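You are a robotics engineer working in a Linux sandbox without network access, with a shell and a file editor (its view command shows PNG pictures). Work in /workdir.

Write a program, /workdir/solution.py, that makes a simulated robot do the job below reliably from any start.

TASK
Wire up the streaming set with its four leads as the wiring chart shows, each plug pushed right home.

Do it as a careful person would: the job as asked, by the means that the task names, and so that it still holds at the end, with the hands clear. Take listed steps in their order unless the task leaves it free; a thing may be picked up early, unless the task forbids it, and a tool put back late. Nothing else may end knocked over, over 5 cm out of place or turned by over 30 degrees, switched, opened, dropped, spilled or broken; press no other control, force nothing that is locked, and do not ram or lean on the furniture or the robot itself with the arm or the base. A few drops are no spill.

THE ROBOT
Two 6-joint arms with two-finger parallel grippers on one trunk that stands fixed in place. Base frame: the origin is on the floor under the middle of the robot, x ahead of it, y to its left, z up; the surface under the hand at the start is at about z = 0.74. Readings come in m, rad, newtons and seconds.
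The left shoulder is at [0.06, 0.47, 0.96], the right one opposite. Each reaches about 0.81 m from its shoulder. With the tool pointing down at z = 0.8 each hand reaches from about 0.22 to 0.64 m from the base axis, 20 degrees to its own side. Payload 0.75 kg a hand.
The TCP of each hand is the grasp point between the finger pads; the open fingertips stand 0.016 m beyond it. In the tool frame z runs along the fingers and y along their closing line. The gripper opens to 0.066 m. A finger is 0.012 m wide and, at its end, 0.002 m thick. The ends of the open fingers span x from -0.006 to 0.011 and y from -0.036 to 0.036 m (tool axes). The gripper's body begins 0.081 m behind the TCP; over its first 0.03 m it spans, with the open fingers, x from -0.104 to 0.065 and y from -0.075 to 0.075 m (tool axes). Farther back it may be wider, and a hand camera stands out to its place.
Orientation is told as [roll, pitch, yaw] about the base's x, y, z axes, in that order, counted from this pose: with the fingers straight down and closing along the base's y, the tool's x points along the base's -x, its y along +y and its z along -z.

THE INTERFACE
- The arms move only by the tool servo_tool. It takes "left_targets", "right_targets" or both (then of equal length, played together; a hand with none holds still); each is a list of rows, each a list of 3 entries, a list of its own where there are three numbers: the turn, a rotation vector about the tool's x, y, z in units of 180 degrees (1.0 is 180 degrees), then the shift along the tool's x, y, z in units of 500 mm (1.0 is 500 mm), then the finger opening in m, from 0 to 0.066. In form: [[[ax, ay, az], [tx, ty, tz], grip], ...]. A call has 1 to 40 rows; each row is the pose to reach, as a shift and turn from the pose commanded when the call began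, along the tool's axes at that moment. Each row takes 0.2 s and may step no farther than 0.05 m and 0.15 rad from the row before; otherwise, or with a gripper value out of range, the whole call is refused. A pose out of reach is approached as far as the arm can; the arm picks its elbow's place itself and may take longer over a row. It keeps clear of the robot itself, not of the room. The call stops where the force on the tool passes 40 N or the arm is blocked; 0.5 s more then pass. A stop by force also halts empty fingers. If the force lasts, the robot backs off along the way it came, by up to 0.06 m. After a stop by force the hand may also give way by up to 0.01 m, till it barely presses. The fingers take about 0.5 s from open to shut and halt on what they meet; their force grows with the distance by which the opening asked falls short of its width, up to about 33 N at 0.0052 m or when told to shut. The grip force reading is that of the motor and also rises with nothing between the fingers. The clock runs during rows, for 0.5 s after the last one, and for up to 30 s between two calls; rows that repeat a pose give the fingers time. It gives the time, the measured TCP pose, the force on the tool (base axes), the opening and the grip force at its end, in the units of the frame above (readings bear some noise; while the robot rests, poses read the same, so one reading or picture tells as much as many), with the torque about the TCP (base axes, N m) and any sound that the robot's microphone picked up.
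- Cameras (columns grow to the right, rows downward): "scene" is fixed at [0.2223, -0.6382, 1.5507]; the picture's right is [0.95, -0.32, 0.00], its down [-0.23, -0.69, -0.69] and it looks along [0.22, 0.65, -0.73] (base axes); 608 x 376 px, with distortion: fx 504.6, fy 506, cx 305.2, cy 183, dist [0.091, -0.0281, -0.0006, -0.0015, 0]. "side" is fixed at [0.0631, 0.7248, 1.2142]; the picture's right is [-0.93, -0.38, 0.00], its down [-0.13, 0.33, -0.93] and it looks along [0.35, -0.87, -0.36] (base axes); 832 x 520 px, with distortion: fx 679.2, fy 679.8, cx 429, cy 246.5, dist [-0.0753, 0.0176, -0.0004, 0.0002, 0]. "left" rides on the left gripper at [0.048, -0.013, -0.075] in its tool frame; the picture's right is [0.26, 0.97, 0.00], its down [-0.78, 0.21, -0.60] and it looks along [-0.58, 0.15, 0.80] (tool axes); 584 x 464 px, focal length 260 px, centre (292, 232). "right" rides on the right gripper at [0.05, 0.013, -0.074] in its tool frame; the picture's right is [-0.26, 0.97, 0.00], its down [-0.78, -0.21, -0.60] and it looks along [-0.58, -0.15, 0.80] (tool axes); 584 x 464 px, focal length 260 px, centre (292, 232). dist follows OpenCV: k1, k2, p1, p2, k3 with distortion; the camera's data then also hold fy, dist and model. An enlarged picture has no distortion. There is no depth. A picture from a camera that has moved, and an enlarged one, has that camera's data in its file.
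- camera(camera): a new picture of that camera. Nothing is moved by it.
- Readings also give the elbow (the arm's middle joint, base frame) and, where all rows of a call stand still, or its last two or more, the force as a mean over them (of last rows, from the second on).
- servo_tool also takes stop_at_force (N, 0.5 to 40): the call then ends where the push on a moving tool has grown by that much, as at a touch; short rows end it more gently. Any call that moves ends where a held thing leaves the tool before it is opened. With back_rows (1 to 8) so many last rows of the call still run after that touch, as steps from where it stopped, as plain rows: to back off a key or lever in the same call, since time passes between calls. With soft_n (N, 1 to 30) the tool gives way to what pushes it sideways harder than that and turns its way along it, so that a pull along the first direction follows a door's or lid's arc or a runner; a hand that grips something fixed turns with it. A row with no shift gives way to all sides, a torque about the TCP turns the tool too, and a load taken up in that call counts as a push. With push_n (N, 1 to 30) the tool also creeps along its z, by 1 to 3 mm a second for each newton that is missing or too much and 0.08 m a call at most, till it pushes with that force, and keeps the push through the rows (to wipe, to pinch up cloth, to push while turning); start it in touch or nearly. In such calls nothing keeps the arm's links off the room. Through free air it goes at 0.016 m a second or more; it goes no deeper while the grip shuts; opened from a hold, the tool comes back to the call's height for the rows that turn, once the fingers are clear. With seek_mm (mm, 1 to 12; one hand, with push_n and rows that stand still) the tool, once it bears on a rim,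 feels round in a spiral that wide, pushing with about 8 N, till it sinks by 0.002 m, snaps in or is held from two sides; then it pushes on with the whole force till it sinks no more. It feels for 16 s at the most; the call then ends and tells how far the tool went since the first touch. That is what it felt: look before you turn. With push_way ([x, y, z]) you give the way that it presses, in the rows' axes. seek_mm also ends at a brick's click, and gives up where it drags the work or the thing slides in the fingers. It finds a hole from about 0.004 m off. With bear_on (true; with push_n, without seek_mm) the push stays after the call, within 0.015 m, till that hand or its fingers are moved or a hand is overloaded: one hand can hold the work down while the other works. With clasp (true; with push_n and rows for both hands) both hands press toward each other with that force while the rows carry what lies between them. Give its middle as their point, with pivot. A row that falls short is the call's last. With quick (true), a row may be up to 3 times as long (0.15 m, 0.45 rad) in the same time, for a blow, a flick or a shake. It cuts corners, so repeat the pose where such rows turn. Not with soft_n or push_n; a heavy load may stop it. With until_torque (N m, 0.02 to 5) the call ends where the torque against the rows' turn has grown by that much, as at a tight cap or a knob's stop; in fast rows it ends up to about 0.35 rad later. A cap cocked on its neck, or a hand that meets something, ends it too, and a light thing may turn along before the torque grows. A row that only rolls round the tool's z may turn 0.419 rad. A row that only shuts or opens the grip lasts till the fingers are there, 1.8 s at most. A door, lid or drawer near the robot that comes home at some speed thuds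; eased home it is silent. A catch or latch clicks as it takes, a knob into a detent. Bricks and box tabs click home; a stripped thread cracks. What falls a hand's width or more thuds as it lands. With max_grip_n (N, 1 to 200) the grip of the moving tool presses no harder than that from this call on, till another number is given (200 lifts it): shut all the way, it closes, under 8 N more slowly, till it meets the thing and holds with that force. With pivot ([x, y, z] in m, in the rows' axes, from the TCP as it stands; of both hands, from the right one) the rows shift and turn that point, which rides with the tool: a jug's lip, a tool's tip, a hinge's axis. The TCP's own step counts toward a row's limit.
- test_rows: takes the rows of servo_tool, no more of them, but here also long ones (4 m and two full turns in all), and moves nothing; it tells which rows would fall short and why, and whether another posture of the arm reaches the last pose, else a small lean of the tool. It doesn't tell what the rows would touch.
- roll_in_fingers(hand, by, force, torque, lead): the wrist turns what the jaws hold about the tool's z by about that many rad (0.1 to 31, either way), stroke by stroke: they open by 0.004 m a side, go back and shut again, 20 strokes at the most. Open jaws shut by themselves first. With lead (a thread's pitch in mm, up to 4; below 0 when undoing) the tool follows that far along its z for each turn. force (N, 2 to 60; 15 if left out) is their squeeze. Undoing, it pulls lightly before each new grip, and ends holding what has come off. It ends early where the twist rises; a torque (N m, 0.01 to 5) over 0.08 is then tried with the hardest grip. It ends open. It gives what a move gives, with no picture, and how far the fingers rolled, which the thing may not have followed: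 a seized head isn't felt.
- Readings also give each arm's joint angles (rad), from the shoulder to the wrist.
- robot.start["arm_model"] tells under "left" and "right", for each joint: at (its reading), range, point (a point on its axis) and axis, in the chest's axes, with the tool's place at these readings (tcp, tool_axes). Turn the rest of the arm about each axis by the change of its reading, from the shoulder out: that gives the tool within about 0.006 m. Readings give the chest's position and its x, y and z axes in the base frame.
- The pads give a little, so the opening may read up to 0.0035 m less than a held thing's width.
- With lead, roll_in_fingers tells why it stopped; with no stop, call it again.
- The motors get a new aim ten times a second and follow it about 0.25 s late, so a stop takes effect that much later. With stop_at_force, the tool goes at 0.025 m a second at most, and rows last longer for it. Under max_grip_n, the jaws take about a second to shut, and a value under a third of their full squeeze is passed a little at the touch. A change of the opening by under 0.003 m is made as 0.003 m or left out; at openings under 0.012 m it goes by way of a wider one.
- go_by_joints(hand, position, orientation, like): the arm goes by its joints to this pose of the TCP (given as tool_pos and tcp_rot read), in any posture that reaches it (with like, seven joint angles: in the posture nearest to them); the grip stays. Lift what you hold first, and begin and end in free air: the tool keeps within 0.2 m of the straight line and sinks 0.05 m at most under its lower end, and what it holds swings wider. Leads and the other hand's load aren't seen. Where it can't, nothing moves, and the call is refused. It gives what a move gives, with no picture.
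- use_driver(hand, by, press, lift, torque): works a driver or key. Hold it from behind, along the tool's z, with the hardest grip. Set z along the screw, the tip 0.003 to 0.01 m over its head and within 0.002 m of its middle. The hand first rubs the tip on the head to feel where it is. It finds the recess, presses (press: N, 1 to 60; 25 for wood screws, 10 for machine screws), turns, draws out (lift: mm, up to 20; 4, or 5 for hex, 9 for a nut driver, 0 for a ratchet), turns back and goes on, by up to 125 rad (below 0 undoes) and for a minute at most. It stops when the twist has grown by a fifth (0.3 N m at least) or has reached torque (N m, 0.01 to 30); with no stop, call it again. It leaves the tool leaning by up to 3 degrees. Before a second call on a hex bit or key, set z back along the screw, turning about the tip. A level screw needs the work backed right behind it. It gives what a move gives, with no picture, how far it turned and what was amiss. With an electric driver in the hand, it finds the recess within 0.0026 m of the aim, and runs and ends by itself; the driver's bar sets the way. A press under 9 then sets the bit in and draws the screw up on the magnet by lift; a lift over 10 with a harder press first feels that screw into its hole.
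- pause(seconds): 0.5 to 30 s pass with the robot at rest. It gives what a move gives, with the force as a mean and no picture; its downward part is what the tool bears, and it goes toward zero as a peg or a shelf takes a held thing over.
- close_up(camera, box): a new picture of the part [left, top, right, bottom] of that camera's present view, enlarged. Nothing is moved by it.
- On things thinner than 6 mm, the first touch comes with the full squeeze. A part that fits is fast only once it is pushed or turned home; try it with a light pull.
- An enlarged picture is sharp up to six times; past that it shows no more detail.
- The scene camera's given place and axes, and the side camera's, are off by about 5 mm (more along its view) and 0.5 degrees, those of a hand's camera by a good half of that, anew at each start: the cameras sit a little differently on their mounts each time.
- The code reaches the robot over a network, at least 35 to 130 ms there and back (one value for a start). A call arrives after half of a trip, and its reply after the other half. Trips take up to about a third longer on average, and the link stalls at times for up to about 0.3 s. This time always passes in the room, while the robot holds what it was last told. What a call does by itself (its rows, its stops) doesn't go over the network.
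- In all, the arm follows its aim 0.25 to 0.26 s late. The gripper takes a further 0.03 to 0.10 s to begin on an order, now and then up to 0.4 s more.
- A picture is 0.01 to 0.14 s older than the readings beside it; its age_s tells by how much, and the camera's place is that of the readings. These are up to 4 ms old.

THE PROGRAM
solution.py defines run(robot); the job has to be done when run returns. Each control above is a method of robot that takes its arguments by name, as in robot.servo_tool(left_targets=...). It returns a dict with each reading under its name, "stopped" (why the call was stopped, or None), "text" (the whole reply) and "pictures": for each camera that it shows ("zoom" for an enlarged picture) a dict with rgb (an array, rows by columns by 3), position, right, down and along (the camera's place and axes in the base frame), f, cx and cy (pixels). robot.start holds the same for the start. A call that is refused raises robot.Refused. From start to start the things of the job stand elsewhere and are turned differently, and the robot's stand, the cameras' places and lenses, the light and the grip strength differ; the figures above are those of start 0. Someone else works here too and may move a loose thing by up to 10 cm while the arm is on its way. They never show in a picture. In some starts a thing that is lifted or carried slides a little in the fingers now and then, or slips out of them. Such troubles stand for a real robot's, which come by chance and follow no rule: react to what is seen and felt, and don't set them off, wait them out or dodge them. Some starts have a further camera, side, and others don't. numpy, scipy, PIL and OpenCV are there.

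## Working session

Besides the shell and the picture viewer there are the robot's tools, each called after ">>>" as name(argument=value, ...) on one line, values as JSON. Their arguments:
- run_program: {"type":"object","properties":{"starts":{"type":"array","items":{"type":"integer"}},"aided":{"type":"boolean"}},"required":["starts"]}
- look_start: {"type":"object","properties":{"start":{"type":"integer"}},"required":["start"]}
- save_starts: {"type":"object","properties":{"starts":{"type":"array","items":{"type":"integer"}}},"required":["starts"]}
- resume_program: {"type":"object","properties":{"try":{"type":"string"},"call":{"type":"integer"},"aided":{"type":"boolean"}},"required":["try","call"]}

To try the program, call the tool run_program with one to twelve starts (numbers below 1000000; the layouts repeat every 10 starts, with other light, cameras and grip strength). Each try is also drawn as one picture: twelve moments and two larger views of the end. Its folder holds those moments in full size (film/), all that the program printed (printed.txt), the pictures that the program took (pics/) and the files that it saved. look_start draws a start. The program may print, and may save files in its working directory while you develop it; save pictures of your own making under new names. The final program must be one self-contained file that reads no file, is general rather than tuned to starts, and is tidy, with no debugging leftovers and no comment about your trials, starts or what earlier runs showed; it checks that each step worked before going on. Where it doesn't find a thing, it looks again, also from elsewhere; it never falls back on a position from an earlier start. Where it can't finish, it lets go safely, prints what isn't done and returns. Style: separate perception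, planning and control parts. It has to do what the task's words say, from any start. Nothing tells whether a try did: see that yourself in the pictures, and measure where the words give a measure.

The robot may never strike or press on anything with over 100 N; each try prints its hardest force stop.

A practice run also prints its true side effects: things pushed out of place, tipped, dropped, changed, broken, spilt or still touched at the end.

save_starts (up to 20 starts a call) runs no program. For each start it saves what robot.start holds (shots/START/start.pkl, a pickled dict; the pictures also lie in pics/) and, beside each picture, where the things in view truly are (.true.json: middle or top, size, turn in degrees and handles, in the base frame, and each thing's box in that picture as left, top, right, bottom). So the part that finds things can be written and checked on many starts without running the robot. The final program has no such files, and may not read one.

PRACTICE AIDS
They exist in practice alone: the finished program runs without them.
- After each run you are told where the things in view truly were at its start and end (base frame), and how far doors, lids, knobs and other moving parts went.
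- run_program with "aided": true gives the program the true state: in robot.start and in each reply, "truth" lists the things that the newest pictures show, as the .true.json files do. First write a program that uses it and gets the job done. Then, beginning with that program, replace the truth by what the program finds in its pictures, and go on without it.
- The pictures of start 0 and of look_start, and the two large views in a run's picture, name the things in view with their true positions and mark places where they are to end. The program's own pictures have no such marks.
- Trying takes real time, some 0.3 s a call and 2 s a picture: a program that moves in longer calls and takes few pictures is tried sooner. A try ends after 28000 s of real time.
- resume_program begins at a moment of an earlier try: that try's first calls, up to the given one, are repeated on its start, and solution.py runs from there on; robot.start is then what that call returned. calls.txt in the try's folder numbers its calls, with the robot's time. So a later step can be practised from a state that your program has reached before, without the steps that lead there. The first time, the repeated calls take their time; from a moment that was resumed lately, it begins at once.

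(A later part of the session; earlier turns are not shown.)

```bash
cd /workdir; cat src/a_base.py src/b_vision.py
```

```text
"""Wire up the streaming set: pick up each plug and push it home in the socket that the chart gives it.

Each hand first learns from its own camera where it truly is relative to the set. All poses are then
4x4 matrices in the set's frame: x into the boxes, y to the left, z up, the origin in the OUT socket.
A plug's frame lies in the middle of its body's front, with x toward the tongue.
"""
import functools
import itertools
from collections import Counter, namedtuple

import cv2
import numpy as np

MM = 1e-3
DEG = np.pi / 180
inv = np.linalg.inv


# ======================================================================================================
# Geometry
# ======================================================================================================

def twist(step):
    """A pose from a shift and a rotation vector."""
    pose = np.eye(4)
    pose[:3, :3] = cv2.Rodrigues(np.array(step[3:], float))[0]
    pose[:3, 3] = step[:3]
    return pose


def untwist(pose):
    turn = pose[:3, :3]
    sine = np.array([turn[2, 1] - turn[1, 2], turn[0, 2] - turn[2, 0], turn[1, 0] - turn[0, 1]]) / 2
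    return np.r_[pose[:3, 3], unit(sine) * np.arctan2(np.linalg.norm(sine), (np.trace(turn) - 1) / 2)]


def frame(xyz=(0, 0, 0), roll=0.0, pitch=0.0, yaw=0.0):
    """A pose from a place and from turns about the fixed x, y and z axes."""
    return twist([*xyz, 0, 0, yaw]) @ twist([0, 0, 0, 0, pitch, 0]) @ twist([0, 0, 0, roll, 0, 0])


def from_axes(axes, place):
    left, _, right = np.linalg.svd(np.transpose(axes))
    pose = frame(place)
    pose[:3, :3] = left @ right
    return pose


def heading(pose):
    return np.arctan2(pose[1, 0], pose[0, 0])


def shifted(pose, x=0.0, y=0.0, z=0.0):
    moved = pose.copy()
    moved[:3, 3] += (x, y, z)
    return moved


def between(start, end, share):
    pose = start @ twist([0, 0, 0, *share * untwist(inv(start) @ end)[3:]])
    pose[:3, 3] = start[:3, 3] + share * (end[:3, 3] - start[:3, 3])
    return pose


def steps_between(start, end, stride, turn):
    step = untwist(inv(start) @ end)
    return int(max(np.linalg.norm(step[:3]) / stride, np.linalg.norm(step[3:]) / turn)) + 1


def adjoint(pose):
    """The matrix that takes a small twist from a pose's own frame to the outer frame."""
    turn = pose[:3, :3]
    return np.block([[turn, np.cross(pose[:3, 3], turn.T).T], [np.zeros((3, 3)), turn]])


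def apply(pose, points):
    return np.asarray(points) @ pose[:3, :3].T + pose[:3, 3]


def unit(vectors):
    return vectors / (np.linalg.norm(vectors, axis=-1, keepdims=True) + 1e-15)


def spread(shift, turn):
    """Six standard deviations from millimetres and degrees, each one number or three."""
    return np.r_[np.broadcast_to(shift, 3) * MM, np.broadcast_to(turn, 3) * DEG]


FINGERS_DOWN = np.diag([-1.0, 1.0, -1.0, 1.0])


class Kinematics:
    """An arm's six joints, as the robot describes them."""

    def __init__(self, start, side):
        model = start["arm_model"][side]
        self.used = np.flatnonzero(np.linalg.norm(model["axis"], axis=1) > 0.5)
        chest = from_axes(start["chest axes"], start["chest position"])
        self.tool = chest @ from_axes(model["tool_axes"], model["tcp"])
        self.axes = unit(np.array(model["axis"])[self.used] @ chest[:3, :3].T)
        self.points = apply(chest, np.array(model["point"])[self.used])
        self.zero = np.array(model["at"])[self.used]
        self.limits = np.array(model["range"])[self.used]

    def forward(self, joints):
        """The tool's pose, and its shift and turn (base axes) for a radian of each joint."""
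        moved, axes, points = np.eye(4), [], []
        for axis, point, angle in zip(self.axes, self.points, joints - self.zero):
            axes.append(moved[:3, :3] @ axis)
            points.append(apply(moved, point))
            turn = twist([0, 0, 0, *axis * angle])
            turn[:3, 3] = point - turn[:3, :3] @ point
            moved = moved @ turn
        pose = moved @ self.tool
        return pose, np.c_[np.cross(axes, pose[:3, 3] - np.array(points)), axes].T

    def solve(self, target, joints):
        """Joint angles for a tool pose, and whether they reach it."""
        for _ in range(25):
            pose, jacobian = self.forward(joints)
            error = np.r_[target[:3, 3] - pose[:3, 3], untwist(target @ inv(pose))[3:]]
            if abs(error).max() < 1e-5:
                return joints, True
            damping = 1e-6 + 0.01 * error @ error
            step = np.linalg.solve(jacobian.T @ jacobian + damping * np.eye(6), jacobian.T @ error)
            joints = np.clip(joints + step / max(1.0, abs(step).max() / 0.4), *self.limits.T)
        return joints, False

    def ease(self, joints):
        """How far the arm is from a joint's end, a straight elbow and a straight wrist; 1 is just enough."""
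        return min(abs(self.limits.T - joints).min() / 0.055, joints[2] / 0.35, joints[4] / 0.25)


# ======================================================================================================
# The things: the set, its chart, the plugs and the fingers
# ======================================================================================================

Kind = namedtuple("Kind", "length width height radius tongue opening")
KINDS = {
    "video": Kind(32 * MM, 20 * MM, 11 * MM, 2.4 * MM, 8.8 * MM, (15.4 * MM, 5.9 * MM)),
    "network": Kind(28 * MM, 15 * MM, 13 * MM, 2.4 * MM, 13.5 * MM, (13.2 * MM, 9.3 * MM)),
    "sound": Kind(29.3 * MM, 10 * MM, 10 * MM, 2.0 * MM, 13.6 * MM, (4.3 * MM, 4.3 * MM)),
    "usb": Kind(30 * MM, 16 * MM, 9.5 * MM, 2.4 * MM, 8.6 * MM, (13.5 * MM, 5.9 * MM)),
}

Socket = namedtuple("Socket", "name kind y wired")
SOCKETS = [
    Socket("console VIDEO", "video", 159 * MM, True),
    Socket("console NET", "network", 109 * MM, True),
    Socket("capture IN", "video", 40 * MM, True),
    Socket("capture OUT", "video", 0.0, False),
    Socket("capture SOUND", "sound", -38 * MM, True),
    Socket("capture USB", "usb", -76 * MM, True),
    Socket("computer NET", "network", -136 * MM, True),
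    Socket("computer USB", "usb", -176 * MM, True),
    Socket("computer LINE", "sound", -214 * MM, True),
    Socket("computer MIC", "sound", -252 * MM, False),
]
PLATE = (26.1 * MM, 17.2 * MM)

Box = namedtuple("Box", "left right top depth front_shade top_shade")
BOXES = [
    Box(263.4 * MM, 74.1 * MM, 37.5 * MM, 171.7 * MM, 0.55, 0.85),
    Box(60.8 * MM, -97.5 * MM, 22.1 * MM, 93.4 * MM, 0.15, 0.18),
    Box(-112.1 * MM, -275.5 * MM, 33.6 * MM, 148.7 * MM, 0.30, 0.40),
]
BOARD_LEFT, BOARD_RIGHT, BOARD_FRONT, BOARD_TOP = 273.5 * MM, -285.3 * MM, 2.7 * MM, -17.5 * MM
TABLE = -46.8 * MM
PLATE_SHADE, HOLE_SHADE, WOOD_SHADE, TABLE_SHADE = 0.45, 0.15, 0.3, 0.6


def box_of(socket):
    return next(box for box in BOXES if box.right < socket.y < box.left)


def seat_of(socket):
    """The pose of a plug that is home in this socket."""
    return frame((0, socket.y, 0))


def set_edges():
    """Points on the set's edges: place, way along the edge, way to its lighter side, and two flags."""
    rows = []

    def line(a, b, lighter, count, signed=True, socket=False):
        a, b = np.array(a), np.array(b)
        for s in (np.arange(count) + 1) / (count + 1):
            rows.append([*(a + s * (b - a)), *unit(b - a), *lighter, signed, socket])

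    def rectangle(y, width, height, inside):
        for side in (-1, 1):
            z, edge = side * height / 2, y + side * width / 2
            line((0, y - width / 2, z), (0, y + width / 2, z), (0, 0, -side * inside), 6, socket=True)
            line((0, edge, -height / 2), (0, edge, height / 2), (0, -side * inside, 0), 4, socket=True)

    for socket in SOCKETS:
        rectangle(socket.y, *PLATE, np.sign(PLATE_SHADE - box_of(socket).front_shade))
        width, height = KINDS[socket.kind].opening
        if socket.kind == "sound":
            for c, s in circle(8):
                rows.append([0, socket.y + c * width / 2, s * width / 2, 0, -s, c, 0, c, s, True, True])
        else:
            rectangle(socket.y, width, height, -1)
    for box in BOXES:
        line((0, box.left, box.top), (0, box.right, box.top), (0, 0, 1), 12)
        line((box.depth, box.left, box.top), (box.depth, box.right, box.top), (0, 0, 1), 12, signed=False)
        for y in (box.left, box.right):
            line((0, y, box.top), (box.depth, y, box.top), (0, 1, 0), 5, signed=False)
    line((0, BOXES[0].left, BOARD_TOP), (0, BOXES[0].right, BOARD_TOP), (0, 0, 1), 20)
    line((BOARD_FRONT, BOARD_LEFT, TABLE), (BOARD_FRONT, BOARD_RIGHT, TABLE), (0, 0, -1), 80)
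    rows = np.array(rows, float)
    return rows[:, 0:3], rows[:, 3:6], rows[:, 6:9], rows[:, 9] > 0, rows[:, 10] > 0


def set_surface():
    """Points on the set and on the table before it, with their rough shade and whether they are wood."""
    rows = []

    def patch(xs, ys, zs, shade, wood=False):
        rows.extend([x, y, z, np.log(shade), wood] for x in xs for y in ys for z in zs)

    for box in BOXES:
        ys = np.linspace(box.right + 4 * MM, box.left - 4 * MM, 16)
        patch([0], ys, [BOARD_TOP + 4 * MM, box.top - 3 * MM], box.front_shade)
        patch([4 * MM, box.depth - 6 * MM], ys, [box.top], box.top_shade)
    both = np.array([-MM, MM])
    for socket in SOCKETS:
        patch([0], socket.y + both, 0.5 * both, HOLE_SHADE)
        patch([0], socket.y + 10 * both, [0, *5 * both], PLATE_SHADE)
        patch([0], socket.y + 19 * both, [0, *5 * both], box_of(socket).front_shade)
    ys = np.linspace(BOARD_RIGHT + 4 * MM, BOARD_LEFT - 4 * MM, 45)
    patch([BOARD_FRONT], ys, [BOARD_TOP - 5 * MM, TABLE + 5 * MM], WOOD_SHADE, wood=True)
    patch([-7 * MM, -20 * MM], ys, [TABLE], TABLE_SHADE)
    patch([0, 10 * MM, 20 * MM], [*BOARD_LEFT + 0.035 + 5 * both, *BOARD_RIGHT - 0.035 + 5 * both], [TABLE], TABLE_SHADE)
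    rows = np.array(rows, float)
    return rows[:, :3], rows[:, 3:]


def circle(count):
    turn = np.arange(count) * 2 * np.pi / count
    return np.c_[np.cos(turn), np.sin(turn)]


def plug_hulls(kind):
    """The coloured parts of a plug, its body and its cord guard, as the corners of convex solids."""
    size = KINDS[kind]

    def rings(*stations):
        return np.vstack([np.c_[np.full(24, x), radius * circle(24)] for x, radius in stations])

    quarter = circle(12)[:4]
    if kind == "sound":
        body = rings((0, size.width / 2), *[-size.length, size.width / 2] + size.radius * (quarter - 1) * [-1, 1])
    else:
        corner = np.array([[c * flat, s * flat, up] for c, s in quarter for flat, up in quarter])
        corner = np.array([size.length, size.width, size.height]) / 2 + size.radius * (corner - 1)
        body = np.vstack([corner * s for s in itertools.product((-1, 1), repeat=3)]) - [size.length / 2, 0, 0]
    return body, rings((-size.length, 3.9 * MM), (-size.length - GUARD, 2.7 * MM))


def finger_hulls(gap):
    """Both fingers' blades, then their roots, in the tool's frame."""
    blade = [(4.8, 0.1, 16), (-4.8, 0.1, 16), (4.8, 2.1, 16), (-4.8, 2.1, 16), (-28.6, 7.1, -53.4),
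             (15.5, 5.4, -37), (15.6, 22.7, -34), (-26.6, 7.5, -58), (-30, 25.5, -58)]
    profile = [(22.5, -57), (25.5, -52), (25, -48), (23.2, -45), (20.2, -43.3), (13.3, -72), (-20, -72)]
    root = [(x, y, z) for x, z in profile for y in (0.1 * (16 - z), 25.5)] + [(-20, 6.6, -50)]
    return [(MM * np.array(part) + [0, gap / 2, 0]) * [1, side, 1] for part in (blade, root) for side in (-1, 1)]


def finger_points(gap):
    """Points all over both fingers' blades, in the tool's frame."""
    points = []
    for blade in finger_hulls(gap)[:2]:
        end, root = blade[:4], blade[[5, 4, 6, 8]]
        for up, across, out in itertools.product(np.linspace(0, 1, 14), np.linspace(0, 1, 5), (0, 0.5, 1)):
            points.append(np.outer([1 - out, out], [1 - across, across]).ravel() @ (end + up * (root - end)))
    return np.array(points)


GUARD = 10 * MM
FINGER_TIP = 16 * MM
FINGER_END = 4.8 * MM
WIDE_OPEN = 66 * MM
EDGE_POINTS, EDGE_ALONG, EDGE_LIGHTER, EDGE_SIGNED, EDGE_OF_SOCKET = set_edges()
SURFACE_POINTS, SURFACE_LOOKS = set_surface()
HULLS = {kind: plug_hulls(kind) for kind in KINDS}


# ======================================================================================================
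# Perception
# ======================================================================================================

Fit = namedtuple("Fit", "pose share count information")
Plug = namedtuple("Plug", "kind pose share")


class View:
    """A picture, with its colour cast taken out and a mask of what stands in the way."""

    def __init__(self, picture, cast=1.0):
        self.rgb = picture["rgb"].astype(np.float32) / np.float32(cast)
        self.f = picture["f"]
        self.centre = np.array([picture["cx"], picture["cy"]]) - 0.5
        self.size = np.array(self.rgb.shape[1::-1])
        self.hidden = np.zeros(self.rgb.shape[:2], bool)
        r, g, b = np.moveaxis(cv2.GaussianBlur(self.rgb, (0, 0), 0.7), -1, 0)
        self.grey = (r + g + b) / 3
        red, yellow = (r - g) / (r + g + b + 30), (g - b) / (r + g + b + 30)
        self.tints = {
            "video": (red - abs(yellow)) / 0.36,
            "network": (yellow - 0.9 * abs(red)) / 0.19,
            "sound": (-red + np.minimum(yellow, 0)) / 0.23,
            "usb": (-yellow - 3 * np.maximum(red, 0)) / 0.20,
        }
        self.coloured = np.max(list(self.tints.values()), axis=0) > 0.5
        self.foreign = {kind: grown(self.coloured & (tint < 0.1), 2) for kind, tint in self.tints.items()}

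    def project(self, points):
        return points[..., :2] / np.maximum(points[..., 2:], 5 * MM) * self.f + self.centre

    def shows(self, pixels, mask=None):
        inside = ((pixels > 3) & (pixels < self.size - 4)).all(axis=-1)
        index = np.clip(pixels, 0, self.size - 1).astype(int)
        return inside & ~(self.hidden if mask is None else mask)[index[..., 1], index[..., 0]]

    def paint(self, hulls, pose, margin=0):
        """A mask of the pixels that these convex solids cover."""
        mask = np.zeros(self.grey.shape, np.uint8)
        for corners in hulls:
            pixels = np.clip(self.project(apply(pose, corners)), -2e4, 2e4).astype(np.float32)
            cv2.fillConvexPoly(mask, np.round(cv2.convexHull(pixels) * 8).astype(np.int32), 1, cv2.LINE_8, 3)
        return grown(mask, margin)


def disc(radius):
    return cv2.getStructuringElement(cv2.MORPH_ELLIPSE, (2 * round(radius) + 1,) * 2)


def grown(mask, margin):
    return cv2.dilate(mask.astype(np.uint8), disc(margin)) > 0


def sample(image, pixels):
    flat = pixels.reshape(-1, pixels.shape[-2], 2).astype(np.float32)
    values = cv2.remap(image, flat, None, cv2.INTER_LINEAR, borderMode=cv2.BORDER_REPLICATE)
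    return values.reshape(pixels.shape[:-1] + image.shape[2:])


def camera_pose(picture):
    return from_axes([picture[axis] for axis in ("right", "down", "along")], picture["position"])


def colour_cast(picture):
< truncated lines 354-419 >
...own.sum(), 1), count, information)


def search_set(view, guess, cov):
    """The set's pose in the camera at which its light, dark and wooden parts best fit the picture."""
    smooth = cv2.GaussianBlur(view.rgb, (0, 0), 1.2)
    warmth = (smooth[..., 0] - smooth[..., 2]) / (smooth.sum(axis=2) + 60)
    layers = np.dstack([np.log(smooth.mean(axis=2) + 15), warmth, ~view.hidden]).astype(np.float32)
    layers[[0, -1], :, 2] = layers[:, [0, -1], 2] = 0

    def score(steps):
        values = sample(layers, view.project(np.array([apply(guess @ twist(s), SURFACE_POINTS) for s in steps])))
        shown = values[..., 2:]
        count = shown.sum(axis=1, keepdims=True) + 1
        a, b = ((v - (v * shown).sum(axis=1, keepdims=True) / count) * shown for v in (values[..., :2], SURFACE_LOOKS))
        likeness = (a * b).sum(axis=1) / np.sqrt((a * a).sum(axis=1) * (b * b).sum(axis=1) + 1e-3)
        oddness = ((steps @ inv(cov)) * steps).sum(axis=1)
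        return likeness.mean(axis=1) * (count[:, 0, 0] / len(SURFACE_POINTS)) ** 0.15 - 0.002 * oddness

    random = np.random.default_rng(0)
    steps = random.multivariate_normal(np.zeros(6), cov, 4000)
    scores = np.concatenate([score(some) for some in np.array_split(steps, 8)])
    for size in np.geomspace(1, 0.05, 20):
        best = np.argsort(-scores)[:int(10 + 90 * size)]
        steps, scores = steps[best], scores[best]
        young = steps[random.integers(len(steps), size=400)] + random.normal(size=(400, 6)) * size * spread(10, 2)
        steps, scores = np.r_[steps, young], np.r_[scores, score(young)]
    return guess @ twist(steps[scores.argmax()])


def match_set_edges(view, pose, reach):
    """Which of the set's edge points are in view, which were found, their pixels and their normals."""
    covered = view.hidden | grown(view.coloured, 4)
    pixels = view.project(apply(pose, EDGE_POINTS))
    along = unit(view.project(apply(pose, EDGE_POINTS + 1e-4 * EDGE_ALONG)) - pixels)
    lighter = view.project(apply(pose, EDGE_POINTS + 1e-4 * EDGE_LIGHTER)) - pixels
    across = along[:, ::-1] * [-1, 1]
    across *= np.sign((lighter * across).sum(axis=1))[:, None]
    steps = np.arange(-round(reach) - 1.5, round(reach) + 1.51, 0.5)
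    rays = pixels[:, None] + steps[:, None] * across[:, None]
    profile = sum(sample(view.grey, rays + a * along[:, None]) for a in (-1.5, 0, 1.5)) / 3
    slope = profile[:, 2:] - profile[:, :-2]
    slope = np.where(EDGE_SIGNED[:, None], slope, abs(slope))
    peak = slope[:, 1:-1].argmax(axis=1) + 1
    a, b, c = (slope[np.arange(len(peak)), peak + k] for k in (-1, 0, 1))
    offset = steps[1:-1][peak] + 0.5 * np.clip((a - c) / (2 * (a - 2 * b + c) - 1e-9), -1, 1)
    found = pixels + offset[:, None] * across
    shown = view.shows(pixels, covered) & (apply(pose, EDGE_POINTS)[:, 2] > 0.02)
    return shown, shown & (b > 1.5) & (b >= a) & (b >= c) & view.shows(found, covered), found, across


def fit_set(view, pose, prior, cov, reaches=(3.0, 2.0, 1.0, 0.8, 0.8)):
    """The set's pose in the camera from its edges, sought within so many millimetres."""
    for reach in reaches:
        reach = max(reach * MM * view.f / abs(inv(pose)[0, 3]) * 0.8, 1.0)
        shown, good, found, across = match_set_edges(view, pose, reach)
        pose, error, information = adjust(view, pose, EDGE_POINTS[good], found[good], across[good], prior, cov,
                                          max(reach / 4, 0.4))
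    count = (EDGE_OF_SOCKET[good] & (abs(error) < max(0.6, reach / 3))).sum()
    return Fit(pose, count / max((shown & EDGE_OF_SOCKET).sum(), 1), count, information)


def find_set(view, guess, cov):
    """Fit the set where only a rough guess is at hand. Its sockets look alike, so try their neighbours too."""
    rough = search_set(view, guess, cov)
    starts = [rough @ frame((0, y * MM, 0)) for y in range(-40, 41, 5)]
    return max((fit_set(view, start, guess, cov, (6, 4, 3, 2, 1, 1)) for start in starts), key=lambda fit: fit.count)


def match_plug_outline(view, kind, pose, reach):
    """The outline points that were found, their pixels, their normals, and how many were in view."""
    points, pixels, outward, _ = outline(view, HULLS[kind], pose)
    shown = view.shows(pixels) & (points[:, 0] > -KINDS[kind].length - 0.99 * GUARD)
    crossed = shown & ~view.shows(pixels - outward, view.foreign[kind])
    steps = np.arange(-reach - 2, reach + 2.01, 0.5)
    rays = pixels[:, None] + steps[:, None] * outward[:, None]
    tint = sample(view.tints[kind], rays)
    leaves = (tint[:, 3:-4] >= 0.42) & (tint[:, 4:-3] < 0.42) & (tint[:, :-7] > 0.47) & (tint[:, 7:] < 0.37)
    nearest = np.where(leaves, abs(steps[3:-4]), np.inf).argmin(axis=1) + 3
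    change = np.linalg.norm(np.gradient(sample(view.rgb, rays), axis=1), axis=2)
    change *= abs(np.arange(len(steps)) - nearest[:, None] - 0.5) < 4
    weight = np.maximum(change - 0.6 * change.max(axis=1, keepdims=True), 0) + 1e-9
    found = pixels + ((weight @ steps) / weight.sum(axis=1))[:, None] * outward
    good = shown & ~crossed & leaves.any(axis=1) & view.shows(found)
    return points[good], found[good], outward[good], shown.sum() - 0.7 * crossed.sum()


def fit_plug(view, kind, guess, deviations, reaches=(3.0, 1.5, 1.0, 0.6)):
    """A plug's pose in the camera from its outline, sought within so many millimetres."""
    middle = frame((-KINDS[kind].length / 2, 0, 0))
    cov = adjoint(middle) @ np.diag(deviations ** 2) @ adjoint(middle).T
    per_mm = MM * view.f / np.linalg.norm((guess @ middle)[:3, 3])
    pose = guess
    for reach in reaches:
        reach = max(reach * per_mm, 1.5)
        points, pixels, outward, shown = match_plug_outline(view, kind, pose, reach)
        if len(points) < 10:
            return Fit(guess, 0.0, 0, None)
        pose, error, information = adjust(view, pose, points, pixels, outward, guess, cov, max(reach / 4, 0.6))
    count = (abs(error) < max(1.0, 0.3 * per_mm)).sum()
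    return Fit(pose, count / shown, count, information)


def likeness_to_plug(view, kind, pose):
    """How well the lead's colour fills this outline and stops at it, from -1 to 1."""
    _, pixels, outward, _ = outline(view, HULLS[kind], pose)
    step = 1.8 * MM * view.f / np.linalg.norm(pose[:3, 3]) * outward
    inside, outside = (np.clip(sample(view.tints[kind], pixels + s) / 0.7, 0, 1) for s in (-step, step))
    return ((inside - outside) * view.shows(pixels)).mean()


def best_plug_fit(view, kind, poses, deviations):
    """The fit from the first of these poses or, if that is poor, from the likeliest of them."""
    fits = [fit_plug(view, kind, poses[0], deviations)]
    if fits[0].share < 0.8:
        poses = sorted(poses, key=lambda pose: -likeness_to_plug(view, kind, pose))
        fits += [fit_plug(view, kind, pose, deviations) for pose in poses[:5]]
    return max(fits, key=lambda fit: fit.count)


def find_held_plug(view, kind, guess):
    """A plug between the fingers, where it may have slid and tipped."""
    middle = frame((-KINDS[kind].length / 2, 0, 0))
    slides = itertools.product(np.arange(-12, 13, 3) * MM, np.arange(-6, 4, 3) * MM, np.arange(-32, 33, 8) * DEG)
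    poses = [guess @ middle @ frame((x, 0, z), pitch=pitch) @ inv(middle) for x, z, pitch in slides]
    return best_plug_fit(view, kind, [guess] + poses, spread((3, 1, 3), (2, 8, 2)))


def stand_off(view, camera, socket):
    """How far the plug in this socket stands off from home, or None if there is no plug."""
    seat = camera @ seat_of(socket)
    poses = [seat @ frame((-x, 0, 0), pitch=pitch * DEG)
             for x in np.arange(0, KINDS[socket.kind].tongue, 2 * MM) for pitch in (0, -8)]
    fit = best_plug_fit(view, socket.kind, poses, spread((3, 0.4, 0.4), (2, 4, 2)))
    return -(inv(seat) @ fit.pose)[0, 3] if fit.share > 0.5 else None


MAP_CELL = 1.5 * MM
MAP_POINTS = np.stack(np.meshgrid(np.arange(-0.33, 0, MAP_CELL), np.arange(-0.45, 0.45, MAP_CELL), [TABLE + 5 * MM],
                                  indexing="ij"), axis=-1)[:, :, 0]


def lying(kind, x, y, yaw):
    """The pose of a plug that lies on the table with its body's middle at x, y."""
    return frame((x, y, TABLE + KINDS[kind].height / 2), yaw=yaw) @ frame((KINDS[kind].length / 2, 0, 0))


def middle_of(plug):
    return apply(plug.pose, [-KINDS[plug.kind].length / 2, 0, 0])


def same_plug(one, other):
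    apart = np.linalg.norm(middle_of(one) - middle_of(other))
    return one.kind == other.kind and apart < KINDS[one.kind].width


def distinct(plugs):
    """These plugs, best first, without those that are second sightings."""
    kept = []
    for plug in sorted(plugs, key=lambda plug: -plug.share):
        if not any(same_plug(plug, other) for other in kept):
            kept.append(plug)
    return kept


def has_cord(view, kind, pose):
    """Whether a cord runs on from the back of a plug with this pose, as far as the view can tell."""
    fan = [(-KINDS[kind].length - GUARD - back * MM, side * back * MM, 0) for back in (6, 12, 18) for side in (-0.3, 0, 0.3)]
    pixels = view.project(apply(pose, fan))
    return (sample(view.tints[kind], pixels) > 0.45).any() or not view.shows(pixels).all()


def fit_lying_plug(view, camera, kind, pose):
    fit = fit_plug(view, kind, camera @ pose, spread((5, 5, 1.5), (2, 3, 10)), (4.0, 2.5, 1.5, 1.0, 0.6))
    share = min(fit.share, likeness_to_plug(view, kind, fit.pose) / 0.75)
    return Plug(kind, inv(camera) @ fit.pose, share if has_cord(view, kind, fit.pose) else 0.7 * share)


def in_full_view(view, camera, plug):
    ends = np.outer(np.linspace(4 * MM, -KINDS[plug.kind].length - GUARD, 5), [1, 0, 0])
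    return view.shows(view.project(apply(camera @ plug.pose, ends))).all()


def find_plugs(view, camera, known):
    """The plugs that lie on the table in this view, best first; camera is the set's pose in the camera."""
    pixels = view.project(apply(camera, MAP_POINTS))
    shown = view.shows(pixels)
    plugs = [fit_lying_plug(view, camera, old.kind, old.pose) for old in known if in_full_view(view, camera, old)]
    for kind, size in KINDS.items():
        mask = ((sample(view.tints[kind], pixels) > 0.45) & shown).astype(np.uint8)
        count, labels = cv2.connectedComponents(cv2.morphologyEx(mask, cv2.MORPH_OPEN, disc(0.3 * size.width / MAP_CELL)))
        for label in range(1, count):
            cells = MAP_POINTS[labels == label]
            placed = Plug(kind, lying(kind, *cells.mean(axis=0)[:2], 0), 0)
            if not 0.25 < len(cells) * MAP_CELL ** 2 / (size.length * size.width) < 5 or any(
                    plug.share > 0.85 and same_plug(plug, placed) for plug in plugs):
                continue
            poses = [lying(kind, *cells.mean(axis=0)[:2], yaw) @ frame((along * MM, 0, 0))
                     for yaw in np.arange(0, 360, 15) * DEG for along in (-5, 0, 5)]
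            poses.sort(key=lambda pose: -likeness_to_plug(view, kind, camera @ pose))
            plugs.append(max((fit_lying_plug(view, camera, kind, pose) for pose in poses[:5]), key=lambda p: p.share))
    return distinct(plug for plug in plugs if plug.share > 0.55 and in_full_view(view, camera, plug))


CORD_GRID = np.mgrid[-0.11:0.11:2.5 * MM, -0.13:0.13:2.5 * MM, TABLE + 2 * MM:8 * MM:2 * MM].reshape(3, -1).T
NO_CORDS = np.zeros((0, 3))


def find_cords(sights, plug):
    """Points of the other cords and plugs round a loose plug, from two views and the set's pose in each.

    Such a point bears a lead's colour in the first view, and also in the second if that shows it.
    """
    end = -KINDS[plug.kind].length - GUARD
    tail = [(x, y * width, z * 3 * MM) for x, width in ((end, 3 * MM), (end - 0.06, 0.02)) for y, z in circle(8)]
    points = CORD_GRID + middle_of(plug) * (1, 1, 0)
    points = points[points[:, 0] < 0]
    for number, (view, camera) in enumerate(sights):
        own = view.paint([*HULLS[plug.kind], np.array(tail)], camera @ plug.pose, 6)
        other = view.foreign[plug.kind] | grown(view.coloured & ~own, 2)
        pixels = view.project(apply(camera, points))
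        points = points[view.shows(pixels, ~other) | (number > 0) & ~view.shows(pixels)]
    return points


class Calibration:
    """Where a hand truly is in the set's frame, learnt from its camera's sightings of the set.

    The unknowns are the set's pose in the base frame, an offset for each joint and one for the tool.
    """

    AHEAD = frame((0.5, 0.0, 0.79))
    PRIOR = np.r_[spread((25, 80, 15), (0.3, 0.3, 4)), np.array([1, 1, 1, 4, 4, 4]) * DEG, spread(1.5, 0.5)]
    SLOP = spread(0.5, 0.15)

    def __init__(self, chain):
        self.chain = chain
        self.values = np.zeros(18)
        self.cov = np.diag(self.PRIOR ** 2)
        self.sightings = []
        self.remainder = np.eye(4)

    def model(self, joints):
        """The hand's pose by the present values, and its twist in the set's frame for a change of each."""
        base = inv(self.AHEAD @ twist(self.values[:6]))
        tool, jacobian = self.chain.forward(joints + self.values[6:12])
        pose = base @ tool @ twist(self.values[12:])
        return pose, np.c_[-np.eye(6), adjoint(base @ frame(tool[:3, 3])) @ jacobian, adjoint(pose)]

    def slop(self, pose):
        return adjoint(pose) @ np.diag(self.SLOP ** 2) @ adjoint(pose).T

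    def from_base(self, pose):
        return inv(self.AHEAD @ twist(self.values[:6])) @ pose

    def pose(self, joints):
        return self.model(joints)[0] @ self.remainder

    def doubt(self, joints):
        pose, jacobian = self.model(joints)
        return jacobian @ self.cov @ jacobian.T + 2 * self.slop(pose)

    def solve(self, pose, joints):
        """The joints' readings at which the hand has this pose, and whether they reach it."""
        tool = self.AHEAD @ twist(self.values[:6]) @ pose @ inv(twist(self.values[12:]) @ self.remainder)
        joints, reached = self.chain.solve(tool, joints + self.values[6:12])
        return joints - self.values[6:12], reached

    def learn(self, joints, pose, information):
        """Take in a sighting, given as the pose that best suits both it and what was known before."""
        loose = information + inv(adjoint(pose) @ np.diag(spread(20, 8) ** 2) @ adjoint(pose).T)
        seen = twist(inv(loose) @ inv(self.doubt(joints)) @ untwist(pose @ inv(self.pose(joints)))) @ pose
        self.sightings.append((joints, seen, inv(inv(loose) + self.slop(pose))))
        for _ in range(3):
            normal, pull = np.diag(self.PRIOR ** -2), -self.values / self.PRIOR ** 2
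            for angles, measured, weight in self.sightings:
                expected, jacobian = self.model(angles)
                error = untwist(measured @ inv(expected))
                weighted = jacobian.T @ weight / max(1.0, np.sqrt(error @ weight @ error) / 4)
                normal, pull = normal + weighted @ jacobian, pull + weighted @ error
            self.cov = inv(normal)
            self.values = self.values + self.cov @ pull
        self.remainder = inv(self.model(joints)[0]) @ pose
```

```bash
cd /workdir; sed -n 62,140p src/b_vision.py; cat src/c_plan.py
```

```text
def camera_pose(picture):
    return from_axes([picture[axis] for axis in ("right", "down", "along")], picture["position"])


def colour_cast(picture):
    """The colour that grey things have in this camera."""
    rgb = picture["rgb"].reshape(-1, 3).astype(float)
    level = rgb.mean(axis=1, keepdims=True) + 1e-3
    return np.median((rgb / level)[(level[:, 0] > 50) & (level[:, 0] < 235)], axis=0)


def outline(view, hulls, pose):
    """Points on the joint outline of convex solids, with their pixels, outward normals and solids' numbers."""
    shapes = []
    for corners in hulls:
        pixels = view.project(apply(pose, corners)).astype(np.float32)
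        order = cv2.convexHull(pixels, returnPoints=False)[:, 0]
        shapes.append((corners[order], pixels[order], np.roll(pixels[order], -1, axis=0) - pixels[order]))
    result = []
    for number, (corners, _, sides) in enumerate(shapes):
        run = np.r_[0, np.cumsum(np.linalg.norm(sides, axis=1))]
        stations = np.arange(0, run[-1], max(2.5, run[-1] / 240))
        i = np.searchsorted(run, stations, "right") - 1
        share = ((stations - run[i]) / (run[i + 1] - run[i]))[:, None]
        points = corners[i] + share * (np.roll(corners, -1, axis=0)[i] - corners[i])
        pixels, keep = view.project(apply(pose, points)), np.ones(len(points), bool)
        for _, starts, ways in shapes[:number] + shapes[number + 1:]:
            keep &= ((pixels[:, None] - starts) * unit(ways[:, ::-1] * [1, -1])).sum(axis=2).max(axis=1) > 2
        result.append((points[keep], pixels[keep], unit(sides[i][keep, ::-1] * [1, -1]), np.full(keep.sum(), number)))
    return [np.concatenate(column) for column in zip(*result)]


def adjust(view, pose, points, pixels, across, prior, prior_cov, scale):
    """Robust least squares for a model's pose in the camera, from points that should lie on image lines."""
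    belief = inv(prior_cov)
    for _ in range(4):
        seen = apply(pose, points)
        error = ((view.project(seen) - pixels) * across).sum(axis=1)
        slope = np.c_[across, -(across * seen[:, :2]).sum(axis=1) / seen[:, 2]] * view.f / seen[:, 2:] @ pose[:3, :3]
        jacobian = np.c_[slope, np.cross(points, slope)]
        weighted = jacobian.T / (1 + (error / scale) ** 2) / max(scale, 1.0) ** 2
        information = weighted @ jacobian
        pose = pose @ twist(np.linalg.solve(information + belief, -weighted @ error - belief @ untwist(inv(prior) @ pose)))
    return pose, error, information


def fit_fingers(view, gap, guess):
    """The tool's pose in its camera, from the outline of the dark fingers."""
    hulls = finger_hulls(gap)
    light = cv2.GaussianBlur(np.log(view.grey + 15), (0, 0), 1.0)
    points, _, outward, part = outline(view, hulls, guess)
    points, outward = apply(guess, points[part < 2][::2]), outward[part < 2][::2]
    grid = np.arange(-12, 13) * MM
    shifts = np.array(list(itertools.product(grid, grid, grid[::3])))
    scores = []
    for some in np.array_split(shifts, 12):
        pixels = view.project(points + some[:, None])
        contrast = sample(light, pixels + 4 * outward) - sample(light, pixels - 4 * outward)
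        scores.extend(np.clip(contrast, -1, 0.6).sum(axis=1))
    pose = shifted(guess, *shifts[np.argmax(scores)])
    for reach in (8, 4, 2, 2):
        points, pixels, outward, part = outline(view, hulls, pose)
        steps = np.arange(-reach, reach + 0.01, 0.5)
        slope = np.gradient(sample(view.grey, pixels[:, None] + steps[:, None] * outward[:, None]), axis=1)
        shown = (part < 2) & view.shows(pixels)
        good = shown & (slope.max(axis=1) > 2)
        found = pixels + steps[slope.argmax(axis=1)][:, None] * outward
        pose, error, information = adjust(view, pose, points[good], found[good], outward[good], guess,
                                          np.diag(spread(4, 0.15) ** 2), max(reach / 3, 1.0))
    count = (abs(error) < 1.5).sum()
    return Fit(pose, count / max(shown.sum(), 1), count, information)


def search_set(view, guess, cov):
    """The set's pose in the camera at which its light, dark and wooden parts best fit the picture."""
    smooth = cv2.GaussianBlur(view.rgb, (0, 0), 1.2)
    warmth = (smooth[..., 0] - smooth[..., 2]) / (smooth.sum(axis=2) + 60)
    layers = np.dstack([np.log(smooth.mean(axis=2) + 15), warmth, ~view.hidden]).astype(np.float32)


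# ======================================================================================================
# Planning
# ======================================================================================================

Grasp = namedtuple("Grasp", "hand pose opening width")
Job = namedtuple("Job", "plug grasp socket place")
PITCHES = np.array([27, 22, 32, 17, 12]) * DEG
FINGER_POINTS = finger_points(0.0)
PALM_POINTS = np.array(list(itertools.product(np.linspace(-0.104, 0.065, 12), np.linspace(-0.075, 0.075, 11), [-0.081])))
CORD = 4.5 * MM


def hand_at(x, y, z, pitch=0.0, yaw=0.0):
    """A hand's pose, with its fingers leaning forward from straight down by the pitch."""
    return frame((x, y, z), pitch=-pitch, yaw=yaw) @ FINGERS_DOWN


def backed(pose, distance):
    """A hand's pose, drawn back along its fingers."""
    return pose @ frame((0, 0, -distance))


def grasp_pose(kind, behind, pitch):
    """The hand's pose in a lying plug's frame, with the finger ends so far behind its front and just off the table."""
    height = 0.8 * MM + FINGER_END * np.sin(pitch) - KINDS[kind].height / 2
    return backed(hand_at(-behind, 0, height, pitch), FINGER_TIP)


class Obstacles:
    """What the fingers must keep clear of: the set, loose plugs, those in sockets with their taut ends, and cords."""

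    def __init__(self, plugs=(), sockets=(), cords=NO_CORDS):
        self.cords = cords
        self.blocks = [(np.eye(4), (0, box.right, TABLE), (box.depth, box.left, box.top)) for box in BOXES]
        self.blocks.append((np.eye(4), (BOARD_FRONT, BOARD_RIGHT, TABLE), (BOXES[0].depth, BOARD_LEFT, BOARD_TOP)))
        for socket in sockets:
            end = -KINDS[socket.kind].length - GUARD
            self.blocks.append((inv(seat_of(socket)), (end - 25 * MM, -5 * MM, -10 * MM), (end, 5 * MM, 3 * MM)))
        for plug in [*plugs, *(Plug(socket.kind, seat_of(socket), 1) for socket in sockets)]:
            size = KINDS[plug.kind]
            half = np.array([size.width, size.height]) / 2
            self.blocks.append((inv(plug.pose), (-size.length - GUARD, *-half), (size.tongue, *half)))

    def admit(self, pose, opening):
        """Whether fingers with this opening can come in along their length to this pose, catching no cord."""
        x, y, z = apply(inv(pose), self.cords).T
        if ((abs(x) < FINGER_END + MM) & (abs(y) < opening / 2 + 2 * MM) & (z < FINGER_TIP + 3 * MM)).sum() > 3:
            return False
        points = np.r_[FINGER_POINTS + np.sign(FINGER_POINTS) * [0, opening / 2, 0], PALM_POINTS]
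        points = np.vstack([apply(backed(pose, distance), points) for distance in (0, 0.02, 0.04)])
        for inward, low, high in self.blocks:
            local = apply(inward, points)
            if ((local > np.array(low) - MM) & (local < np.array(high) + MM)).all(axis=1).any():
                return False
        return True


class Bench:
    """What is known of the job: the loose plugs, the cords round them, and how far each socket's plug is in."""

    def __init__(self):
        self.loose = []
        self.surveys = []
        self.stand_offs = {}
        self.snapped = set()
        self.used_spots = []
        self.setbacks = Counter()

    @property
    def empty(self):
        return [socket for socket in SOCKETS if socket.wired and socket not in self.stand_offs]

    @property
    def missing(self):
        return len(self.empty) - len(self.loose)

    def is_home(self, socket):
        return self.stand_offs.get(socket, np.inf) < (0.6 * MM if socket in self.snapped else 0.1 * MM)

    def others(self, plug):
        return [other for other in self.loose if not same_plug(plug, other)]

    def cords_round(self, plug):
        return next((cords for surveyed, cords in reversed(self.surveys) if same_plug(plug, surveyed)), NO_CORDS)

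    def obstacles_round(self, plug):
        return Obstacles(self.others(plug), self.stand_offs, self.cords_round(plug))


def fit_to_push(hand, socket, held):
    """Whether a plug that sits like this in the fingers can be pushed home in this socket."""
    size, pose = KINDS[socket.kind], seat_of(socket) @ inv(held)
    x, _, z = apply(inv(held), [0, 0, FINGER_TIP])
    firm = x > 4 * MM - size.length and z < 0.8 * MM
    return firm and Obstacles().admit(pose, size.width) and hand.ease(pose) > 1


def drawn_out(plug, pose, cords):
    """Where a hand with this pose on a plug has drawn it far enough back along the table to rise past the cords."""
    size = KINDS[plug.kind]
    pinch, front = apply(pose, [0, 0, FINGER_TIP])[0], size.tongue + 5 * MM
    x, y, z = apply(inv(plug.pose), cords).T
    over = np.sort(x[(pinch < x) & (x < front) & (abs(y) < size.width / 2 + 3 * MM) & (z > size.height / 4)])
    return plug.pose @ shifted(pose, x=over[3] - front - 5 * MM if len(over) > 3 else 0)


def possible_grasps(hands, plug, obstacles, holds, pitches):
    """The ways to take a plug, best first. A hold is a distance behind its front with the width there."""
    for (behind, width), room, pitch in itertools.product(holds, (14 * MM, 8 * MM), pitches):
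        pose = grasp_pose(plug.kind, behind, pitch)
        ends = plug.pose @ pose, drawn_out(plug, pose, obstacles.cords)
        able = [hand for hand in hands if all(hand.ease(end) > 1 for end in ends)]
        if able and obstacles.admit(plug.pose @ pose, width + room):
            yield from (Grasp(hand, pose, width + room, width) for hand in able)


def grasp_for(hands, plug, socket, obstacles):
    """A grasp by which a hand can both take this plug and push it into this socket, or None."""
    size = KINDS[plug.kind]
    hands = sorted(hands, key=lambda hand: -hand.ease(seat_of(socket) @ grasp_pose(plug.kind, 0, PITCHES[0])))
    for grasp in possible_grasps(hands, plug, obstacles, [(size.length / 2, size.width)], PITCHES):
        if grasp.hand.ease(seat_of(socket) @ grasp.pose) > 1.25:
            return grasp
    return None


def overlook(hand, plug):
    """A pose from which this hand's camera looks steeply down on a plug, or None."""
    x, y, _ = middle_of(plug)
    poses = (hand_at(x + ahead, y, 0.065, pitch * DEG, turn * heading(plug.pose))
             for ahead, pitch, turn in itertools.product((0.02, 0, -0.02), (5, 15), (0.5, 0)))
    return next((pose for pose in poses if hand.ease(pose) > 1), None)


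def nearness(distance, close, far):
    return float(np.clip((far - abs(distance)) / (far - close), 0, 1))


def free_places(plug, bench):
    """Spots in front of the set where a plug could be laid down, best first. Spots used before come last."""
    def distance(points, spot):
        return np.linalg.norm((np.reshape(points, (-1, 2)) - spot) * (0.5, 1), axis=1).min(initial=1)

    def cost(spot):
        crowd = 3 * nearness(distance(others, spot), 0.02, 0.04) + 2 * nearness(distance(cords, spot), 0.01, 0.025)
        shade = sum(nearness(spot[1] - socket.y, 0.015, 0.04) for socket in bench.stand_offs)
        stale = sum(nearness(np.linalg.norm(old - spot), 0.01, 0.04) for old in bench.used_spots)
        return crowd + shade + stale + np.linalg.norm(middle_of(plug)[:2] - spot) / 0.08

    others, cords = [middle_of(other)[:2] for other in bench.others(plug)], bench.cords_round(plug)[:, :2]
    return sorted(itertools.product((-0.075, -0.1, -0.125, -0.15), np.arange(-0.3, 0.3, 0.015)), key=cost)[:90]


def plan_move(hands, plug, socket, bench):
    """A job that lays an awkward plug where it can be taken for its socket, even if its cord turns it back."""
    size, obstacles = KINDS[plug.kind], bench.obstacles_round(plug)
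    holds = [(size.length / 2, size.width), (size.length - 5 * MM, size.width)]
    holds += [(size.length + GUARD + along * MM, CORD) for along in (6, 16, 26)]
    grasps = list(itertools.islice(possible_grasps(hands, plug, obstacles, holds, [*PITCHES, 40 * DEG, 0]), 12))
    grasps = grasps[int(bench.setbacks[socket]):] + grasps[:int(bench.setbacks[socket])]
    spots = free_places(plug, bench) if grasps else []
    natural = np.clip(heading(plug.pose), -50 * DEG, 50 * DEG)
    for turns, spot in itertools.product(([0, natural - 0.3, natural + 0.3], [0, natural], [0]), spots):
        laid = [plug._replace(pose=lying(plug.kind, *spot, turn)) for turn in turns]
        if all(grasp_for(hands, there, socket, obstacles) for there in laid):
            for turn, grasp in itertools.product((natural / 2, 0, natural, 0.5, -0.5), grasps):
                place = lying(plug.kind, *spot, turn)
                if grasp.hand.ease(place @ grasp.pose) > 1 and obstacles.admit(place @ grasp.pose, grasp.opening):
                    return Job(plug, grasp, socket, place)
    return None


def plan_job(hands, bench):
    """The first job of the order in which plugged-in leads lie least in the way of the loose plugs."""
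    loose = bench.loose
    pairs = [(i, socket) for i, plug in enumerate(loose) for socket in bench.empty if socket.kind == plug.kind]
    grasps = {(i, socket): grasp_for(hands, loose[i], socket, Obstacles()) for i, socket in pairs}
    ys = [middle_of(plug)[1] for plug in loose]

    @functools.lru_cache(None)
    def cost(pair, done):
        """What this job and the best order of the others cost, once some are done."""
        (i, socket), taken, used = pair, {i for i, _ in done}, {socket for _, socket in done}
        rest = [(j, other) for j, other in pairs if j not in taken | {i} and other not in used | {socket}]
        own = 2.0 * (grasps[pair] is None) + abs(ys[i] - socket.y) / 0.25
        own += sum(nearness(ys[i] - other.y, 0.015, 0.045) for other in used | set(bench.stand_offs))
        own += sum(0.25 for j in {j for j, _ in rest} if (ys[j] - ys[i]) * (ys[j] - socket.y) < 0)
        own += sum(0.4 for j, other in rest if other.kind == socket.kind and (ys[j] - ys[i]) * (other.y - socket.y) < 0)
        return own + min((cost(other, done | {pair}) for other in rest), default=0)

    def first_cost(pair):
        idle = grasps[pair] is None or not grasps[pair].hand.active
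        return cost(pair, frozenset()) + 0.6 * bench.setbacks[pair[1]] + 0.1 * idle

    for i, socket in sorted(pairs, key=first_cost):
        grasp = grasp_for(hands, loose[i], socket, bench.obstacles_round(loose[i]))
        job = Job(loose[i], grasp, socket, None) if grasp else plan_move(hands, loose[i], socket, bench)
        if job:
            return job
    return None
```

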